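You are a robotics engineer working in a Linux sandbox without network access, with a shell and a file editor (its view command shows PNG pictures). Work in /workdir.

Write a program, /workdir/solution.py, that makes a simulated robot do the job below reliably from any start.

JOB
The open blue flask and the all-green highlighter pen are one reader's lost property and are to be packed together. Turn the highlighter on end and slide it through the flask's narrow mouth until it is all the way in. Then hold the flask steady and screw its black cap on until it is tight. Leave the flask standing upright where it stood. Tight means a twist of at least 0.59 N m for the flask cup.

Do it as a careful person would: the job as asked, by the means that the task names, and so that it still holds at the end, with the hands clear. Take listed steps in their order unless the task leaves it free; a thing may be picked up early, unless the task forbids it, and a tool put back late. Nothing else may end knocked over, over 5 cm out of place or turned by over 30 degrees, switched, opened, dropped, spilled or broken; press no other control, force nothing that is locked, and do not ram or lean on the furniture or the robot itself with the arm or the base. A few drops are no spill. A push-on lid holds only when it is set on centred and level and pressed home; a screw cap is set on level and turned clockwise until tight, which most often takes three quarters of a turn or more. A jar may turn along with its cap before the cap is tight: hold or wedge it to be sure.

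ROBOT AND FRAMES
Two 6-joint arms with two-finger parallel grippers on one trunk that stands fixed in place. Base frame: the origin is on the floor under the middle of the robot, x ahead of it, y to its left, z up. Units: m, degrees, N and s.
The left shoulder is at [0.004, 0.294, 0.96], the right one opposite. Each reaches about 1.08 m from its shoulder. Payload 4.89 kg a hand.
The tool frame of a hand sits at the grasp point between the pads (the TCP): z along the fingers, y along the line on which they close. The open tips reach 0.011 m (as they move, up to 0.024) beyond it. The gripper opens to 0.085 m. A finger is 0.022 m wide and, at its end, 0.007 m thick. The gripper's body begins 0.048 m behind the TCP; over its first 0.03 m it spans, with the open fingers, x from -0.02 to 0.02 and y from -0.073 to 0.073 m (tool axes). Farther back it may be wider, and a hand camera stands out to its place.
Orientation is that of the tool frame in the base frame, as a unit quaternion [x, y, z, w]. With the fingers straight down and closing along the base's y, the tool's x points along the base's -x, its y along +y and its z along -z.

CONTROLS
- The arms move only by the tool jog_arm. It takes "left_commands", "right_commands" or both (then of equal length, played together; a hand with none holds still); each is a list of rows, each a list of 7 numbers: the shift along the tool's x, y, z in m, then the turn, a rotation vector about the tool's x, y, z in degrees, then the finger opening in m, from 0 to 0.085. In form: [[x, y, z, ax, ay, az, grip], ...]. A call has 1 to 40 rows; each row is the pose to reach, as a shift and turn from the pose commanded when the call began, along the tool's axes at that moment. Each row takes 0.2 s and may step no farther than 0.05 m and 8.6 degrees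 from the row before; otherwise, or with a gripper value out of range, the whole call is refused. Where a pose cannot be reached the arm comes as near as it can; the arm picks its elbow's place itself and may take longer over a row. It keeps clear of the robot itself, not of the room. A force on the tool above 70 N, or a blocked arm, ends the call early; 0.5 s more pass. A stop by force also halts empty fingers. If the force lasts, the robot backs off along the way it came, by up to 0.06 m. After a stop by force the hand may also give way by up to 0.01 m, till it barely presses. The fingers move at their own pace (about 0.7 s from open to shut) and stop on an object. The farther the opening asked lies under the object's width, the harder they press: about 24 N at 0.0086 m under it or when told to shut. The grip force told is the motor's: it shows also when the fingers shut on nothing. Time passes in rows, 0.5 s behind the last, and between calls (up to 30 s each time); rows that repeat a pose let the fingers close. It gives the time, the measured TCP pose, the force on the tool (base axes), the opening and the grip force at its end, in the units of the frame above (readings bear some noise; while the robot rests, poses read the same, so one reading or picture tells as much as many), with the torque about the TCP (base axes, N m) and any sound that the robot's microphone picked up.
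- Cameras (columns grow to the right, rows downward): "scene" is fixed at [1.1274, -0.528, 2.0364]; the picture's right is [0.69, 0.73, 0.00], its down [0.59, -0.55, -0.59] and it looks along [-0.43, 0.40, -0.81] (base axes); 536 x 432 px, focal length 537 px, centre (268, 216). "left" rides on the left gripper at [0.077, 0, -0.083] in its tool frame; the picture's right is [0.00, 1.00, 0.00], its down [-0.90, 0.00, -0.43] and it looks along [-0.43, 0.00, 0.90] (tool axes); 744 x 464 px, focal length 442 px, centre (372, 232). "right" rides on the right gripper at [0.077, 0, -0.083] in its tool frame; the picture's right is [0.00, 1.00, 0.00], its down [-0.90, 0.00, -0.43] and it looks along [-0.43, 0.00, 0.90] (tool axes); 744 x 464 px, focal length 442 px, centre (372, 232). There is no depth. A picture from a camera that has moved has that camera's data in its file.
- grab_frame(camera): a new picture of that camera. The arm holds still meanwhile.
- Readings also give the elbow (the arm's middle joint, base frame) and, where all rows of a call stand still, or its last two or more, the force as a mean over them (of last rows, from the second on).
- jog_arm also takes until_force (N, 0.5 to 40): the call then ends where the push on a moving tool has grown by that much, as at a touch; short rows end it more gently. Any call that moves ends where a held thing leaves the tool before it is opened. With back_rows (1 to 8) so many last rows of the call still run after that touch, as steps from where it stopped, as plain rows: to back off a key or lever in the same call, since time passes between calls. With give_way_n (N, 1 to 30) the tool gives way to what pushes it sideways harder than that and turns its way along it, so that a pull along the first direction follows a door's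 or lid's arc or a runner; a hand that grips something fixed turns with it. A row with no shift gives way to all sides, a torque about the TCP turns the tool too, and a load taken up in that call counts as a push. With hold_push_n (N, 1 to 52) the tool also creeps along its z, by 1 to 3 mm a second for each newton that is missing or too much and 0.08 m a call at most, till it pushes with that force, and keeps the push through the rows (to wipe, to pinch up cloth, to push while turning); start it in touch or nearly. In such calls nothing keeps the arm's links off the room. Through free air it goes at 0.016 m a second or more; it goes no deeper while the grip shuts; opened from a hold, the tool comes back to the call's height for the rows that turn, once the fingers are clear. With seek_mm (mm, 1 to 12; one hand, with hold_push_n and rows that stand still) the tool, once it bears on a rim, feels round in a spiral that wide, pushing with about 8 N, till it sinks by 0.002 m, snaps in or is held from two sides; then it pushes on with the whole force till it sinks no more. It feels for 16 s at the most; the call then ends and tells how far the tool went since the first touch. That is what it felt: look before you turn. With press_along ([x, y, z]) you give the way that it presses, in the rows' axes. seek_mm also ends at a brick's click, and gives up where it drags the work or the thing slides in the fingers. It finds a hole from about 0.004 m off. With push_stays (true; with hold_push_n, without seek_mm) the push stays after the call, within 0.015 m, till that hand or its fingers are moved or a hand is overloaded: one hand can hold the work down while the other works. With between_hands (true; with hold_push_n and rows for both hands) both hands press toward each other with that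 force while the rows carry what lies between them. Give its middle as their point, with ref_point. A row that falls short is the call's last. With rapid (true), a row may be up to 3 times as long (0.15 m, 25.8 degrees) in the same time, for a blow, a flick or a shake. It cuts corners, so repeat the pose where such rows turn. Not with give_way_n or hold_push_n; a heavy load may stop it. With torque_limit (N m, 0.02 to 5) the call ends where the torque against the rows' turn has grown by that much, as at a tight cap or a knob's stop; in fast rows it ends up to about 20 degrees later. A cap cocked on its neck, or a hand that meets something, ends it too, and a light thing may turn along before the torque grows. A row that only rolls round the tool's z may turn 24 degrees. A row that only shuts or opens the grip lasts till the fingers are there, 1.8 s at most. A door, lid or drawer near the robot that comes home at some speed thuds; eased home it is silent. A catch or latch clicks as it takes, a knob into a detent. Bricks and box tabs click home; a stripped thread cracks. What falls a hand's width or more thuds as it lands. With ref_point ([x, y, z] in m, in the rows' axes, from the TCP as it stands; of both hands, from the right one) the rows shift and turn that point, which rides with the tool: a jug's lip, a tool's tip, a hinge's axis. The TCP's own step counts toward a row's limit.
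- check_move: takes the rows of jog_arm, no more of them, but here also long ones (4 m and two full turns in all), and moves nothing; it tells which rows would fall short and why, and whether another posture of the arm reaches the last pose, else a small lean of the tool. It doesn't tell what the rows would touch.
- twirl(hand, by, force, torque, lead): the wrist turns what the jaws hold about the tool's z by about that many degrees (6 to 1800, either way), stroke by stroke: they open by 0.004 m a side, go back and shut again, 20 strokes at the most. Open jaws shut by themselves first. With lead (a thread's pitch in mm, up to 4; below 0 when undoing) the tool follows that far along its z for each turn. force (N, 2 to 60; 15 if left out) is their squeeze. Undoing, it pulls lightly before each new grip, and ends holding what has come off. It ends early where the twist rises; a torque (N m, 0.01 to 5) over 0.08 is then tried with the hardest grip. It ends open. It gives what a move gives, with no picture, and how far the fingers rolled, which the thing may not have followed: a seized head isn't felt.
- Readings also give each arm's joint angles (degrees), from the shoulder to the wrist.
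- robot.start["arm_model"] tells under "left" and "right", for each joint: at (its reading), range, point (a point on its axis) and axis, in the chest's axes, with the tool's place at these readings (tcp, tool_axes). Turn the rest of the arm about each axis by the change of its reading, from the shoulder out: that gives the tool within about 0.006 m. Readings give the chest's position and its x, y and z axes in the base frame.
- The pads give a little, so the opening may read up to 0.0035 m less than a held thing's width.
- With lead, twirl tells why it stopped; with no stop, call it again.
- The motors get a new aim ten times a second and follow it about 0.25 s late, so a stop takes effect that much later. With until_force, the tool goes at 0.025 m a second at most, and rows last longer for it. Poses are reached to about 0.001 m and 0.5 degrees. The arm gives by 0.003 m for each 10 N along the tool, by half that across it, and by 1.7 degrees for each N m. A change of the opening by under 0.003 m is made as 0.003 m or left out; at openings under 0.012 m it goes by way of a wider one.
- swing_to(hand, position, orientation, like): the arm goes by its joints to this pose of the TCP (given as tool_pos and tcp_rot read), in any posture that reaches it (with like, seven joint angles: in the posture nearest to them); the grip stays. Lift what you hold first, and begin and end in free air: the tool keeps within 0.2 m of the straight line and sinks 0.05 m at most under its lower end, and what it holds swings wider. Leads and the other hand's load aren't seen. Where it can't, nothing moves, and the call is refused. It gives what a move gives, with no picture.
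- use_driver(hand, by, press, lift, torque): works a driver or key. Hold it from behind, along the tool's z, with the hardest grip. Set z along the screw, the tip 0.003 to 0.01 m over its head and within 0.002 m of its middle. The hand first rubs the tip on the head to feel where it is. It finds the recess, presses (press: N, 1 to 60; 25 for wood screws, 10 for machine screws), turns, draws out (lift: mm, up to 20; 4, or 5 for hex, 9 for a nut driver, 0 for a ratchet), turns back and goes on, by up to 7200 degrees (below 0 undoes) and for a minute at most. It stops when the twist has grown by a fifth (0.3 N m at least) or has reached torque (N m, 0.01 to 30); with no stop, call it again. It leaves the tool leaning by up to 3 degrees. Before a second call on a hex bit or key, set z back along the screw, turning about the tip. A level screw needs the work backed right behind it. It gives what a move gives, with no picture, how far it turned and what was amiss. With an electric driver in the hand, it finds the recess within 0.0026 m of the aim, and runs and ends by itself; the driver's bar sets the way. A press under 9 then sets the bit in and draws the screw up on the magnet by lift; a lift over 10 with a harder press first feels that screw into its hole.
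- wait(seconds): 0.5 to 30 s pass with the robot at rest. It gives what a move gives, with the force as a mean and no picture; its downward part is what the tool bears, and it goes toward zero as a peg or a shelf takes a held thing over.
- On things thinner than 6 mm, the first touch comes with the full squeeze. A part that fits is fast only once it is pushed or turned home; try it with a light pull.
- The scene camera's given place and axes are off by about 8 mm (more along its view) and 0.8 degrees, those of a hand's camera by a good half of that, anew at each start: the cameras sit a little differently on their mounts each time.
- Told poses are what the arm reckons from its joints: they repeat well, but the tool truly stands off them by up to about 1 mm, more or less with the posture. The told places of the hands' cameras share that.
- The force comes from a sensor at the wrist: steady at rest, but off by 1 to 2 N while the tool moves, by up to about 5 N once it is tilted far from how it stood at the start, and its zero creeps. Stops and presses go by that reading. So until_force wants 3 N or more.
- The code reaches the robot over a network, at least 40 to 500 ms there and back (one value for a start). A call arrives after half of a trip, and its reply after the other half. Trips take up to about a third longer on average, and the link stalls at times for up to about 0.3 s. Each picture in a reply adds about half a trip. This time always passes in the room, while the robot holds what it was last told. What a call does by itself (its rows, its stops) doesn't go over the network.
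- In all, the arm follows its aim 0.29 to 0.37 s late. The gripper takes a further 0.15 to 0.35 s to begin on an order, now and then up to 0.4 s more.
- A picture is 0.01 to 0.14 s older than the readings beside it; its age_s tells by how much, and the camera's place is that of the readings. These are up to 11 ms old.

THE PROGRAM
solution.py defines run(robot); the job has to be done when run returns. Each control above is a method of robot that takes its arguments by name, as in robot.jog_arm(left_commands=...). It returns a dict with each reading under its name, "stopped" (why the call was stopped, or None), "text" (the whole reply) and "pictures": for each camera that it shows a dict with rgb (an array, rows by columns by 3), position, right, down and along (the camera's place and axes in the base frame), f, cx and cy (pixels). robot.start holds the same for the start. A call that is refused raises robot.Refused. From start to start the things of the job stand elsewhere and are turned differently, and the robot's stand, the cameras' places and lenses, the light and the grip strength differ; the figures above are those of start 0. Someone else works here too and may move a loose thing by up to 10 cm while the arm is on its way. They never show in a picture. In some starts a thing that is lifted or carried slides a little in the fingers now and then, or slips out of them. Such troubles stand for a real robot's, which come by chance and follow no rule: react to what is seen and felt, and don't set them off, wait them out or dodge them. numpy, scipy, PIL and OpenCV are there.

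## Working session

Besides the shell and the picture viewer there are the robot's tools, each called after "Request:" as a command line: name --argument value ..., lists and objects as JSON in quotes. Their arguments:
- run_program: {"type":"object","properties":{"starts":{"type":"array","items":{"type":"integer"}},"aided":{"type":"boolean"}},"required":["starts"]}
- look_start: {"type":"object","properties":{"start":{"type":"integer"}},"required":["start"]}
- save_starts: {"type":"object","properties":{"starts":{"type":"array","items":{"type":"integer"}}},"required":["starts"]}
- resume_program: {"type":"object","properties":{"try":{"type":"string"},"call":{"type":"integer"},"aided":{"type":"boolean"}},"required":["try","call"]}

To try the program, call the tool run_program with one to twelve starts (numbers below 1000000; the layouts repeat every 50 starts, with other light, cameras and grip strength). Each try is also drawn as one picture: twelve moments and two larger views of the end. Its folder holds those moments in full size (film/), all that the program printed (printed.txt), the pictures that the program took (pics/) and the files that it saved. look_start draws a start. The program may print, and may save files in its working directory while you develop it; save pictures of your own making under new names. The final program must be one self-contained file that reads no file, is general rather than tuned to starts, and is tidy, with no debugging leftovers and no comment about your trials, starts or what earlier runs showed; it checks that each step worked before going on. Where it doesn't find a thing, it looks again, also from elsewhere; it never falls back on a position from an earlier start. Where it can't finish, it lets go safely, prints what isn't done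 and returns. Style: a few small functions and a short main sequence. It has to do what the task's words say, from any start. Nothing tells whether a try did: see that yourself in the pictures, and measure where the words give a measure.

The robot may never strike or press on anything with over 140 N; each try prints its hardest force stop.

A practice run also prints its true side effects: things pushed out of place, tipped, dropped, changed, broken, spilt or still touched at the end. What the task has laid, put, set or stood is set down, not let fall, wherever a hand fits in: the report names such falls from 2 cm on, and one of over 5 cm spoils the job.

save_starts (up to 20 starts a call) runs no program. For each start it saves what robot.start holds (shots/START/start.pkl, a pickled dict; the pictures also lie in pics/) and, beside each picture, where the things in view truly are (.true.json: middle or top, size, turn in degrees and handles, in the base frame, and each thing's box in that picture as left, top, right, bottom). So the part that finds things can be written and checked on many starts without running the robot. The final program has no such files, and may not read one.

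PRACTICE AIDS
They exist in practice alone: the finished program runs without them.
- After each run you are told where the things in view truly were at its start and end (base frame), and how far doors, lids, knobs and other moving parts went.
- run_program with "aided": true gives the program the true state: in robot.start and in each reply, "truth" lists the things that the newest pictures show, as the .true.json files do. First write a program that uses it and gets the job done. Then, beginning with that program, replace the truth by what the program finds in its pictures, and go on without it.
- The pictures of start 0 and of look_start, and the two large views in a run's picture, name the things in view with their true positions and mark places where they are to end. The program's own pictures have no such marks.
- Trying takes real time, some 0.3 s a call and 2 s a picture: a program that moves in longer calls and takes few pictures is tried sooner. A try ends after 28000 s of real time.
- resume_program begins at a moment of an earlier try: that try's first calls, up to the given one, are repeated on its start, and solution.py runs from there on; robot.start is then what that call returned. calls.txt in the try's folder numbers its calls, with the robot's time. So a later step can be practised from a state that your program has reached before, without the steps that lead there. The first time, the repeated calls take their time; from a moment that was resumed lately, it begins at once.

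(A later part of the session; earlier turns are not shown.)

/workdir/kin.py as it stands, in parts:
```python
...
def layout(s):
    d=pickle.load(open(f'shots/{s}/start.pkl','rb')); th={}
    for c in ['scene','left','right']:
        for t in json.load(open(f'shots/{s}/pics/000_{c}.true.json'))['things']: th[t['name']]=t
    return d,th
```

View /workdir/start0/pics/000_scene.png

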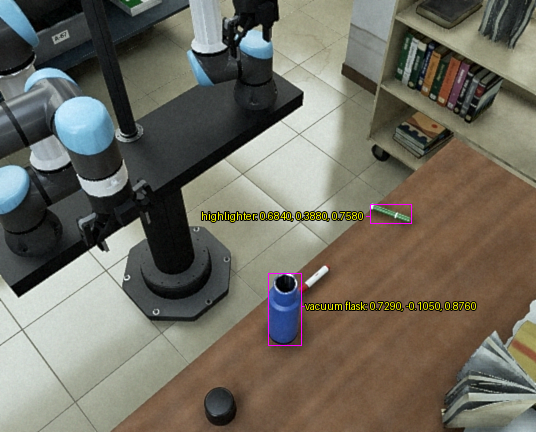

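View /workdir/m1.png

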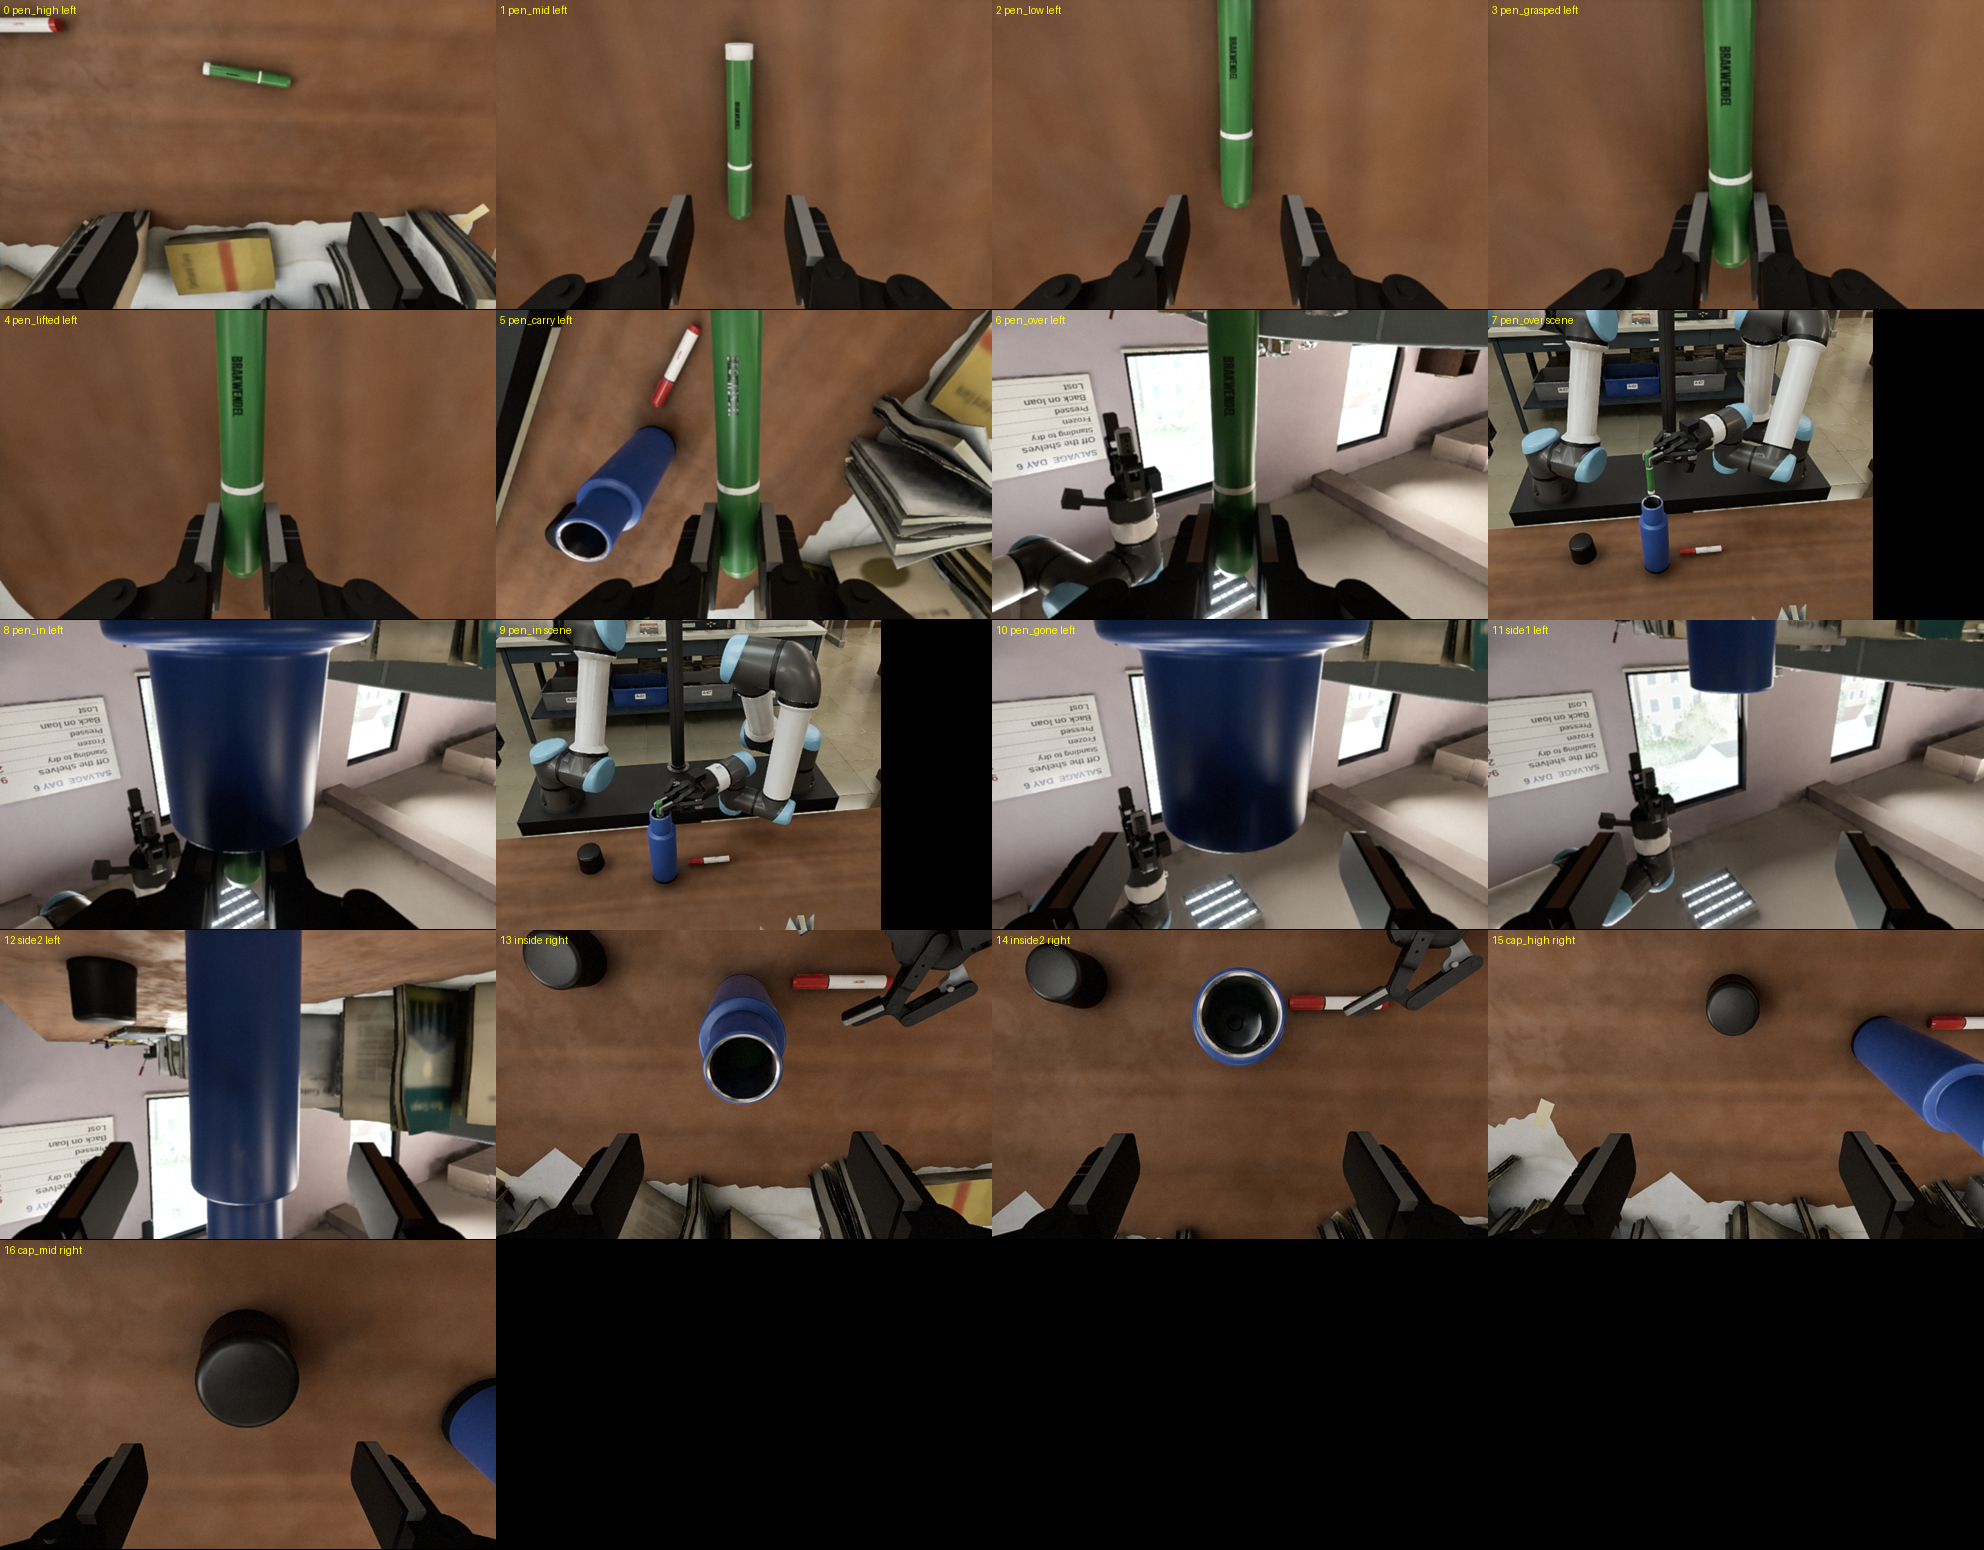

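View /workdir/m2.png

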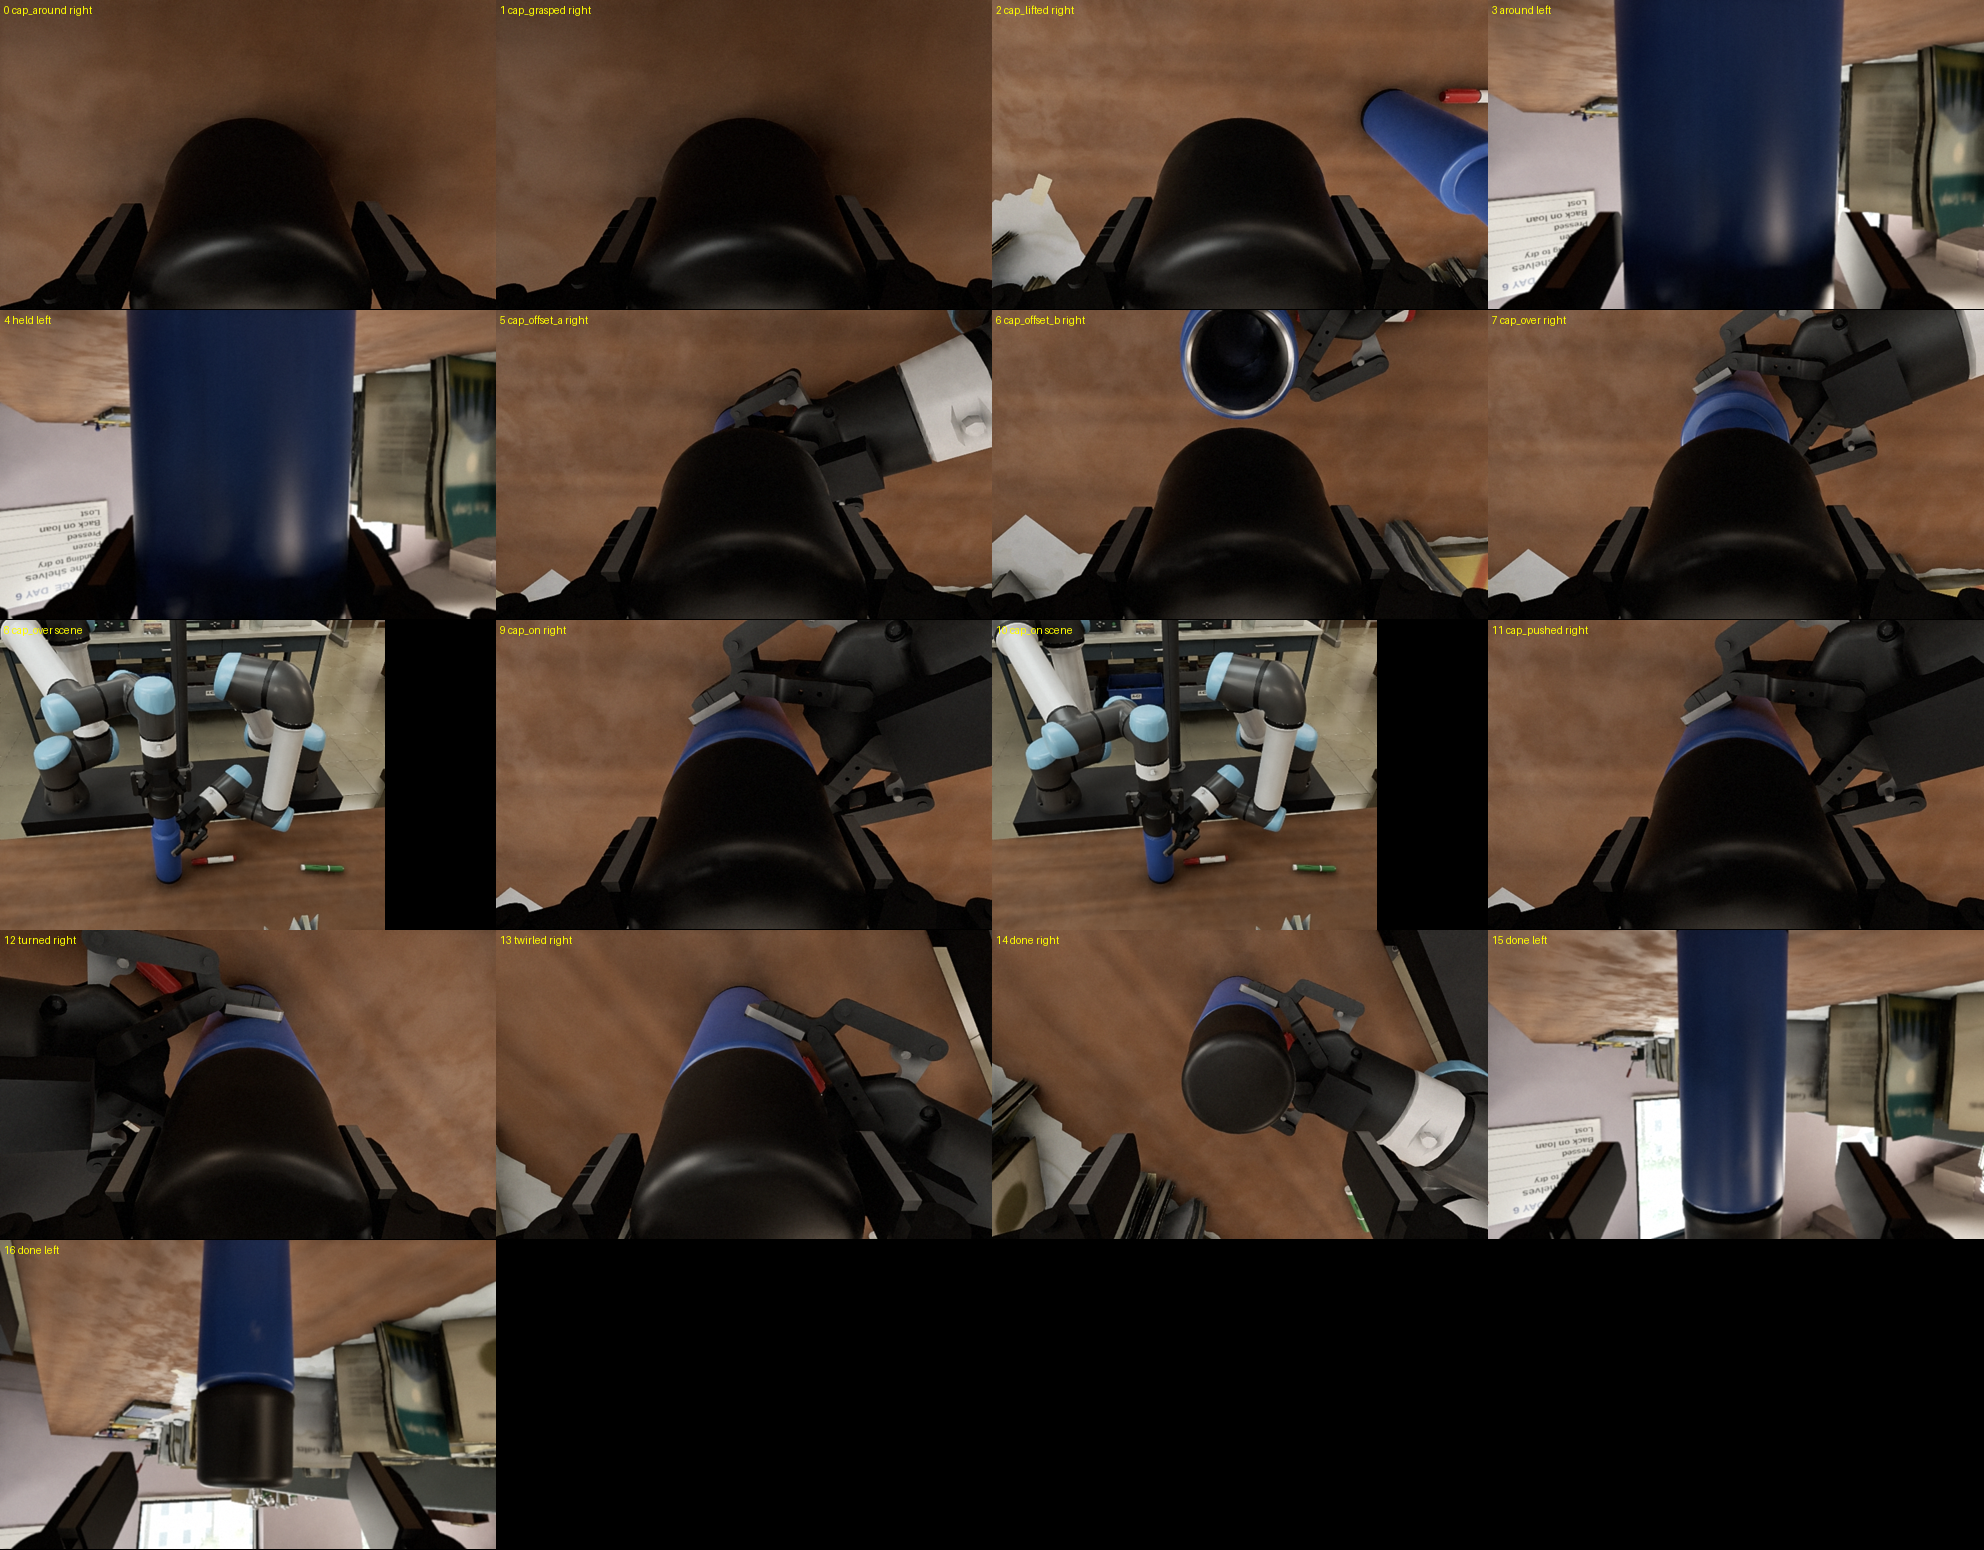

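```bash
mkdir -p /workdir/parts && cd /workdir && cat > vis0.py <<'EOF'
import numpy as np, cv2, pickle, json
TABLE=0.75
def rings(*profile):
    angle=np.linspace(0,2*np.pi,48,endpoint=False)
    return np.array([(r*np.cos(a),r*np.sin(a),z) for r,z in profile for a in angle])
FLASK=rings((0.0368,0.012),(0.0368,0.196),(0.0268,0.253))
CAP=rings((0.0365,0.0),(0.0365,0.060),(0.031,0.066))
class View:
    def __init__(s,p):
        s.rgb=cv2.GaussianBlur(p['rgb'].astype(np.float32),(0,0),1.0)
        s.origin=np.array(p['position']); s.axes=np.array([p['right'],p['down'],p['along']]).T
        s.f=p['f']; s.centre=np.array([p['cx'],p['cy']])-0.5
    def project(s,pts):
        l=(pts-s.origin)@s.axes
        return s.centre+s.f*l[...,:2]/np.maximum(l[...,2:],0.01)
    def cast(s,px,point,normal=(0,0,1)):
        rays=np.c_[(px-s.centre)/s.f,np.ones(len(px))]@s.axes.T
        return s.origin+rays*((point-s.origin)@normal/(rays@normal))[:,None]
    def mask(s,colour):
        r,g,b=s.rgb.transpose(2,0,1)+4
        wood=(r>1.12*g)&(r>1.3*b)&(g>0.9*b)
        if colour=='wood': return wood
        if colour=='blue': return (b>1.4*r)&(b>1.25*g)
        if colour=='green': return (g>1.15*r)&(g>1.2*b)
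        level=np.median(r[wood]) if wood.any() else 100
        return (r-b<0.2*level)&(np.maximum(r,b)<0.8*level)&(b<1.4*r)
def blobs(mask,least=25):
    n,lab,st,_=cv2.connectedComponentsWithStats(mask.astype(np.uint8))
    for i in range(1,n):
        if st[i,4]>=least:
            yield np.argwhere(lab==i)[:,::-1].astype(np.float32)
def overlap(a,b):
    i=cv2.intersectConvexConvex(a,b)[0]
    return i/(cv2.contourArea(a)+cv2.contourArea(b)-i+1e-6)
def spot(view,shape,colour):
    mask=cv2.morphologyEx(view.mask(colour).astype(np.uint8),cv2.MORPH_OPEN,np.ones((3,3)))
    wood=view.mask('wood'); h,w=mask.shape
    frame=np.float32([[0,0],[w,0],[w,h],[0,h]])
    out=[]
    for px in blobs(mask,100):
        hull=cv2.convexHull(px)
        def outline(p): return cv2.convexHull(view.project(shape+p).astype(np.float32))
        def match(p):
            o=outline(p); a,c=cv2.intersectConvexConvex(o,frame)
            return overlap(hull,cv2.convexHull(c)) if a>0.3*cv2.contourArea(o) else 0
        p=view.cast(px.mean(0)[None],np.array([0,0,TABLE+shape[:,2].max()/2]))[0]; p[2]=TABLE
        if not(0.1<p[0]<1.1 and abs(p[1])<0.9): continue
        for step in (0.03,0.015,0.008,0.004,0.002,0.001):
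            p=max((p+step*np.array([i,j,0]) for i in (0,-1,1) for j in (0,-1,1)),key=match)
        o=np.zeros_like(mask); cv2.fillConvexPoly(o,outline(p).astype(np.int32),1)
        band=cv2.dilate(o,np.ones((13,13)))>cv2.dilate(o,np.ones((5,5)))
        out.append((match(p),wood[band].mean() if band.any() else 0,p))
    return sorted(out,key=lambda t:-t[0]*(t[1]+.3))
def pens(view):
    m=view.mask('green'); out=[]
    k=int(view.f*0.008/(view.origin[2]-TABLE))|1
    for px in blobs(cv2.morphologyEx(m.astype(np.uint8),cv2.MORPH_CLOSE,np.ones((k+2,k+2)))):
        pts=view.cast(px,np.array([0,0,TABLE+0.0085])); c=pts.mean(0)
        if not(0.1<c[0]<1.1 and abs(c[1])<0.9): continue
        _,sv,vt=np.linalg.svd(pts-c,full_matrices=False)
        size=sv[:2]*np.sqrt(12/len(pts))
        out.append((size,c,np.degrees(np.arctan2(vt[0,1],vt[0,0]))%180))
    return sorted(out,key=lambda t:abs(t[0][0]-0.111)+3*abs(t[0][1]-0.017))
if __name__=='__main__':
    import kin,time
    np.set_printoptions(precision=3,suppress=True,linewidth=200)
    caps={}
    for s in range(50):
        d,th=kin.layout(s); F=np.array(th['vacuum flask']['centre'][:2]); P=np.array(th['highlighter']['centre'][:2])
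        line=f'{s:2d} F{F} P{P} '
        V={c:View(p) for c,p in d['pictures'].items()}
        for name,sh,col in (('F',FLASK,'blue'),('C',CAP,'black')):
            r=sorted([(a*(b+.3),a,b,p,c) for c,v in V.items() for a,b,p in spot(v,sh,col)],key=lambda t:-t[0])
            if name=='F': line+=' F:'+' '.join(f'{c[0]}({a:.2f},{b:.2f},{1000*np.linalg.norm(p[:2]-F):.0f})' for _,a,b,p,c in r[:3])
            else:
                line+=' C:'+' '.join(f'{c[0]}({a:.2f},{b:.2f},{p[:2]})' for _,a,b,p,c in r[:2]); caps[s]=r[0][3] if r else None
        r=sorted([(z,c,y,k) for k,v in V.items() for z,c,y in pens(v)],key=lambda t:abs(t[0][0]-0.111)+3*abs(t[0][1]-0.017))
        line+=' P:'+' '.join(f'{k[0]}({z[0]*1000:.0f}x{z[1]*1000:.0f},{1000*np.linalg.norm(c[:2]-P):.0f})' for z,c,y,k in r[:2])
        print(line)
    pickle.dump(caps,open('caps.pkl','wb'))
EOF
time python vis0.py
```

```text
 0 F[ 0.729 -0.105] P[0.684 0.388]  F:s(0.84,0.71,11) l(0.67,0.88,9) r(0.69,0.71,27) C:l(0.93,1.00,[ 0.768 -0.363]) s(0.93,1.00,[ 0.781 -0.352]) P:l(112x17,9) s(111x21,10)
 1 F[ 0.3   -0.034] P[0.232 0.197]  F:r(0.85,0.84,2) s(0.91,0.47,22) l(0.65,0.24,18) C:l(0.92,1.00,[ 0.325 -0.243]) r(0.92,1.00,[ 0.317 -0.241]) P:s(123x18,38) l(95x10,639)
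 2 F[ 0.353 -0.072] P[0.417 0.55 ]  F:r(0.92,0.95,4) s(0.90,0.59,12) C:s(0.95,1.00,[ 0.369 -0.237]) r(0.89,1.00,[ 0.372 -0.244]) P:l(113x17,11) s(112x19,7)
 3 F[ 0.379 -0.081] P[0.417 0.374]  F:r(1.97,0.92,25) l(0.94,0.88,0) s(0.91,0.72,10) C:r(12.14,0.60,[0.377 0.056]) s(0.92,1.00,[ 0.309 -0.297]) P:l(112x16,5) s(112x20,24)
 4 F[ 0.326 -0.147] P[0.375 0.389]  F:r(16.97,0.00,879) l(0.84,0.91,3) s(0.85,0.84,13) C:r(0.54,1.00,[ 0.313 -0.249]) s(0.65,0.55,[ 0.332 -0.239]) P:s(114x17,9) l(114x17,8)
 5 F[ 0.413 -0.344] P[0.349 0.376]  F:l(0.94,0.99,7) s(0.84,0.88,30) r(0.76,0.78,13) C:r(1.01,1.00,[ 0.314 -0.301]) l(0.93,1.00,[ 0.323 -0.289]) P:s(109x16,46) l(114x19,6)
 6 F[ 0.313 -0.112] P[0.349 0.645]  F:r(9.83,1.00,56) l(0.58,1.00,22) s(0.88,0.50,2) C:r(2.05,1.00,[ 0.331 -0.245]) r(5.14,0.00,[ 0.659 -0.664]) P:l(114x18,13) s(116x22,19)
 7 F[ 0.401 -0.192] P[0.35 0.09]  F:s(0.93,0.99,12) l(0.87,0.81,14) r(0.85,0.82,7) C:r(0.97,1.00,[ 0.367 -0.352]) s(0.89,1.00,[ 0.38  -0.357]) P:l(113x16,2) s(113x25,19)
 8 F[ 0.734 -0.106] P[0.683 0.377]  F:s(0.91,0.77,27) r(0.81,0.80,13) l(0.50,0.84,29) C:s(0.95,1.00,[ 0.706 -0.382]) r(0.93,1.00,[ 0.716 -0.406]) P:l(118x18,9) s(123x22,58)
 9 F[ 0.365 -0.204] P[0.375 0.41 ]  F:r(11.02,0.83,64) s(0.91,0.66,11) l(0.89,0.61,6) C:r(13.64,0.17,[ 0.371 -0.155]) r(1.55,0.65,[ 0.373 -0.217]) P:s(109x17,7) l(99x21,747)
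10 F[ 0.466 -0.057] P[0.481 0.248]  F:l(0.93,0.77,9) r(0.81,0.71,12) s(0.93,0.47,12) C:s(6.98,1.00,[ 0.946 -0.207]) r(0.90,1.00,[ 0.566 -0.35 ]) P:l(113x18,10) s(111x20,10)
11 F[ 0.273 -0.043] P[0.473 0.086]  F:l(67.50,0.89,73) l(2.89,0.93,41) r(0.88,0.67,12) C:l(1.23,0.81,[ 0.285 -0.016]) l(0.95,1.00,[ 0.362 -0.287]) P:l(114x18,12) r(117x17,12)
12 F[ 0.619 -0.05 ] P[0.411 0.292]  F:r(0.97,0.75,2) l(0.95,0.64,5) s(0.96,0.51,22) C:l(5.61,0.23,[ 0.766 -0.54 ]) s(5.58,0.01,[1.084 0.166]) P:l(112x17,10) s(113x20,12)
13 F[ 0.719 -0.147] P[0.79 0.34]  F:r(0.88,0.93,3) s(0.78,0.58,9) l(0.58,0.74,30) C:r(0.93,1.00,[ 0.821 -0.296]) s(0.81,1.00,[ 0.827 -0.306]) P:s(110x15,12) r(120x24,10)
14 F[ 0.289 -0.12 ] P[0.31 0.26]  F:l(0.92,0.77,13) s(0.83,0.42,13) l(0.21,0.34,91) C:l(8.95,0.82,[0.265 0.21 ]) r(0.97,1.00,[ 0.37  -0.257]) P:s(111x19,7) l(99x17,6)
15 F[ 0.376 -0.01 ] P[0.258 0.179]  F:s(0.94,0.88,11) l(0.78,0.90,5) r(0.15,0.99,36) C:l(11.27,1.00,[0.282 0.147]) l(0.96,1.00,[ 0.317 -0.349]) P:s(114x17,28) l(26x17,36)
16 F[ 0.274 -0.089] P[0.306 0.097]  F:r(1.38,0.76,20) l(0.50,0.98,19) s(0.86,0.33,8) C:l(19.56,0.11,[ 0.806 -0.526]) l(4.68,0.87,[0.302 0.085]) P:r(115x18,7) s(120x16,10)
17 F[ 0.824 -0.141] P[0.69  0.357]  F:r(0.97,0.92,6) s(0.87,0.73,17) C:s(2.75,1.00,[ 1.079 -0.303]) r(0.91,1.00,[ 0.718 -0.401]) P:l(111x16,1) r(112x19,18)
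18 F[ 0.395 -0.229] P[0.336 0.307]  F:r(0.91,0.86,5) l(1.00,0.72,11) s(0.91,0.74,14) C:l(4.18,0.72,[0.285 0.314]) l(0.95,0.96,[ 0.321 -0.349]) P:l(113x18,12) s(118x18,12)
19 F[ 0.418 -0.137] P[0.364 0.444]  F:l(1.01,0.72,10) r(1.28,0.32,3) s(0.90,0.56,28) C:r(5.46,1.00,[ 0.421 -0.298]) l(6.85,0.00,[ 1.028 -0.492]) P:l(116x16,5) s(111x22,13)
20 F[ 0.218 -0.085] P[0.417 0.463]  F:r(4.94,1.00,43) s(0.90,0.35,15) C:r(5.47,0.00,[ 0.943 -0.895]) s(0.92,1.00,[ 0.332 -0.295]) P:l(111x18,10) s(113x25,21)
21 F[ 0.37  -0.141] P[0.345 0.024]  F:r(0.93,0.73,12) s(0.94,0.56,13) l(0.93,0.53,7) C:r(0.83,1.00,[ 0.363 -0.351]) s(0.75,1.00,[ 0.367 -0.335]) P:r(115x17,5) l(114x18,6)
22 F[0.277 0.028] P[0.383 0.365]  F:r(61.52,0.74,26) r(1.57,0.99,8) s(0.86,0.37,13) C:l(10.07,1.00,[0.403 0.377]) l(4.35,0.00,[ 1.033 -0.354]) P:s(114x20,18) l(95x20,701)
23 F[ 0.378 -0.071] P[0.289 0.27 ]  F:s(0.78,0.99,5) r(0.81,0.79,6) l(0.73,0.87,13) C:l(4.87,0.85,[0.276 0.248]) r(0.92,1.00,[ 0.325 -0.341]) P:s(116x17,7) l(74x17,23)
24 F[ 0.324 -0.148] P[0.273 0.265]  F:l(0.88,0.74,12) s(0.87,0.41,2) r(0.41,0.84,35) C:l(9.58,0.39,[ 0.762 -0.496]) r(1.34,1.00,[ 0.375 -0.25 ]) P:s(109x20,11) l(46x17,30)
25 F[ 0.655 -0.23 ] P[0.64  0.377]  F:s(0.83,0.94,8) r(0.84,0.89,9) l(0.63,0.88,6) C:r(0.90,1.00,[ 0.714 -0.397]) l(0.86,1.00,[ 0.515 -0.377]) P:s(112x14,12) l(123x17,4)
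26 F[ 0.774 -0.281] P[0.688 0.381]  F:r(0.94,0.98,2) s(0.89,0.61,10) l(0.57,0.59,6) C:r(0.95,1.00,[ 0.773 -0.447]) s(0.93,1.00,[ 0.775 -0.457]) P:l(113x16,18) s(113x19,9)
27 F[ 0.429 -0.213] P[0.271 0.132]  F:s(0.93,0.85,40) l(0.88,0.79,7) r(0.44,0.95,26) C:l(4.30,0.95,[0.291 0.138]) l(0.97,1.00,[ 0.326 -0.348]) P:s(105x18,33) l(81x8,629)
28 F[ 0.713 -0.163] P[0.719 0.384]  F:r(0.91,0.91,11) l(0.86,0.62,9) s(0.87,0.59,16) C:r(0.93,1.00,[ 0.764 -0.35 ]) s(0.93,1.00,[ 0.779 -0.333]) P:l(113x17,8) s(111x22,39)
29 F[ 0.421 -0.272] P[0.398 0.403]  F:s(0.91,0.77,28) r(0.77,0.88,8) l(0.98,0.56,14) C:r(2.46,0.95,[ 0.343 -0.265]) l(5.06,0.22,[ 0.741 -0.558]) P:l(111x18,1) s(109x19,15)
30 F[ 0.424 -0.038] P[0.419 0.307]  F:s(0.91,0.95,3) l(0.96,0.84,4) r(0.90,0.86,7) C:l(13.26,0.00,[ 0.879 -0.409]) r(0.91,1.00,[ 0.317 -0.24 ]) P:s(112x18,10) l(113x18,8)
31 F[ 0.584 -0.109] P[0.444 0.328]  F:s(0.76,0.99,28) r(0.79,0.81,16) l(0.72,0.68,30) C:r(6.93,0.56,[0.337 0.197]) s(3.02,1.00,[ 0.903 -0.227]) P:l(112x17,1) s(115x16,30)
32 F[ 0.745 -0.147] P[0.636 0.405]  F:r(0.87,0.87,9) s(0.85,0.73,12) l(0.14,0.82,117) C:l(0.92,1.00,[ 0.714 -0.393]) r(0.90,1.00,[ 0.721 -0.391]) P:s(110x18,8) l(111x19,6)
33 F[ 0.357 -0.035] P[0.332 0.375]  F:s(0.86,0.97,10) r(0.71,0.79,3) l(0.72,0.77,15) C:r(0.92,0.97,[ 0.318 -0.235]) s(0.89,1.00,[ 0.317 -0.236]) P:l(115x17,6) s(110x18,6)
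34 F[ 0.355 -0.022] P[0.366 0.544]  F:l(0.80,0.75,13) r(0.72,0.80,5) s(0.86,0.57,11) C:r(11.23,0.08,[ 0.731 -0.735]) l(8.70,0.00,[ 1.005 -0.581]) P:l(114x18,17) s(107x16,5)
35 F[ 0.846 -0.052] P[0.763 0.324]  F:r(0.80,0.96,7) s(0.83,0.85,11) l(0.37,0.93,35) C:r(0.95,1.00,[ 0.823 -0.306]) l(0.89,1.00,[ 0.822 -0.288]) P:s(111x17,5) l(116x18,8)
36 F[ 0.311 -0.183] P[0.308 0.297]  F:l(1.44,0.83,4) r(0.95,0.54,21) s(0.89,0.51,9) C:l(4.00,0.56,[ 0.313 -0.362]) l(1.82,0.90,[0.297 0.298]) P:s(109x18,23) l(63x18,14)
37 F[0.428 0.323] P[0.404 0.563]  F:r(0.97,0.96,1) l(0.92,0.77,10) s(0.94,0.68,10) C:r(6.07,0.30,[ 0.301 -0.322]) s(0.89,1.00,[ 0.322 -0.232]) P:l(113x18,8) r(106x18,771)
38 F[0.76  0.012] P[0.82  0.313]  F:l(0.89,0.97,4) s(0.85,1.00,13) r(0.94,0.83,9) C:r(8.67,0.00,[ 0.254 -0.126]) r(0.94,1.00,[ 0.72  -0.307]) P:s(111x17,11) l(111x22,9)
39 F[0.31 0.04] P[0.358 0.375]  F:s(0.90,0.54,1) C:s(0.91,1.00,[ 0.316 -0.307]) s(0.77,0.46,[ 0.729 -0.183]) P:s(116x21,8) l(104x36,687)
40 F[ 0.659 -0.118] P[0.708 0.418]  F:l(0.96,0.99,3) r(0.86,0.84,19) s(0.91,0.39,17) C:s(0.93,1.00,[ 0.701 -0.399]) r(0.93,1.00,[ 0.715 -0.397]) P:l(111x18,1) s(109x19,23)
41 F[ 0.467 -0.123] P[0.424 0.338]  F:r(0.82,0.79,2) l(0.87,0.72,14) s(0.92,0.49,20) C:r(0.93,1.00,[ 0.517 -0.292]) s(0.93,1.00,[ 0.534 -0.306]) P:l(115x17,12) s(113x22,25)
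42 F[ 0.341 -0.191] P[0.365 0.207]  F:l(0.80,0.90,3) s(0.90,0.67,14) r(0.66,0.93,15) C:r(14.51,0.66,[ 0.342 -0.252]) s(0.90,1.00,[ 0.308 -0.342]) P:l(114x16,2) s(116x16,11)
43 F[ 0.398 -0.042] P[0.323 0.128]  F:s(0.87,0.74,22) r(0.79,0.79,13) l(0.72,0.76,13) C:r(12.74,0.85,[0.308 0.162]) r(0.98,1.00,[ 0.316 -0.347]) P:l(112x16,9) s(114x16,12)
44 F[ 0.769 -0.264] P[0.673 0.372]  F:r(0.89,0.87,7) s(0.87,0.77,34) l(0.01,0.85,168) C:s(0.94,1.00,[ 0.732 -0.399]) r(0.93,1.00,[ 0.719 -0.394]) P:s(113x22,15) l(90x17,10)
45 F[0.772 0.082] P[0.771 0.311]  F:l(0.88,0.99,10) s(0.93,0.58,10) r(0.15,0.55,119) C:s(0.95,1.00,[ 0.823 -0.295]) r(0.95,1.00,[ 0.811 -0.307]) P:r(109x17,8) l(110x18,7)
46 F[ 0.261 -0.212] P[0.287 0.028]  F:r(0.89,0.54,2) s(0.89,0.31,19) r(0.23,0.27,128) C:l(27.42,0.88,[0.293 0.006]) l(14.90,0.94,[ 0.28  -0.169]) P:s(113x20,24) r(97x7,959)
47 F[ 0.422 -0.08 ] P[0.291 0.24 ]  F:s(0.87,1.00,11) r(0.93,0.89,5) l(0.80,0.80,11) C:l(14.40,0.58,[0.274 0.188]) l(10.14,0.83,[0.275 0.199]) P:s(117x17,8) l(79x21,634)
48 F[ 0.421 -0.22 ] P[0.29  0.225]  F:r(0.95,1.00,14) s(0.80,1.00,14) l(0.87,0.78,13) C:l(12.13,0.89,[0.306 0.22 ]) s(0.95,1.00,[ 0.321 -0.364]) P:s(109x20,25) l(95x21,669)
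49 F[ 0.395 -0.018] P[0.417 0.324]  F:s(0.95,0.90,3) r(0.93,0.82,7) l(0.51,0.92,25) C:l(18.76,0.99,[0.43  0.314]) l(15.11,0.33,[ 0.803 -0.277]) P:r(112x21,11) s(109x23,13)
real	0m9.086s
user	0m8.942s
sys	0m0.407s
```

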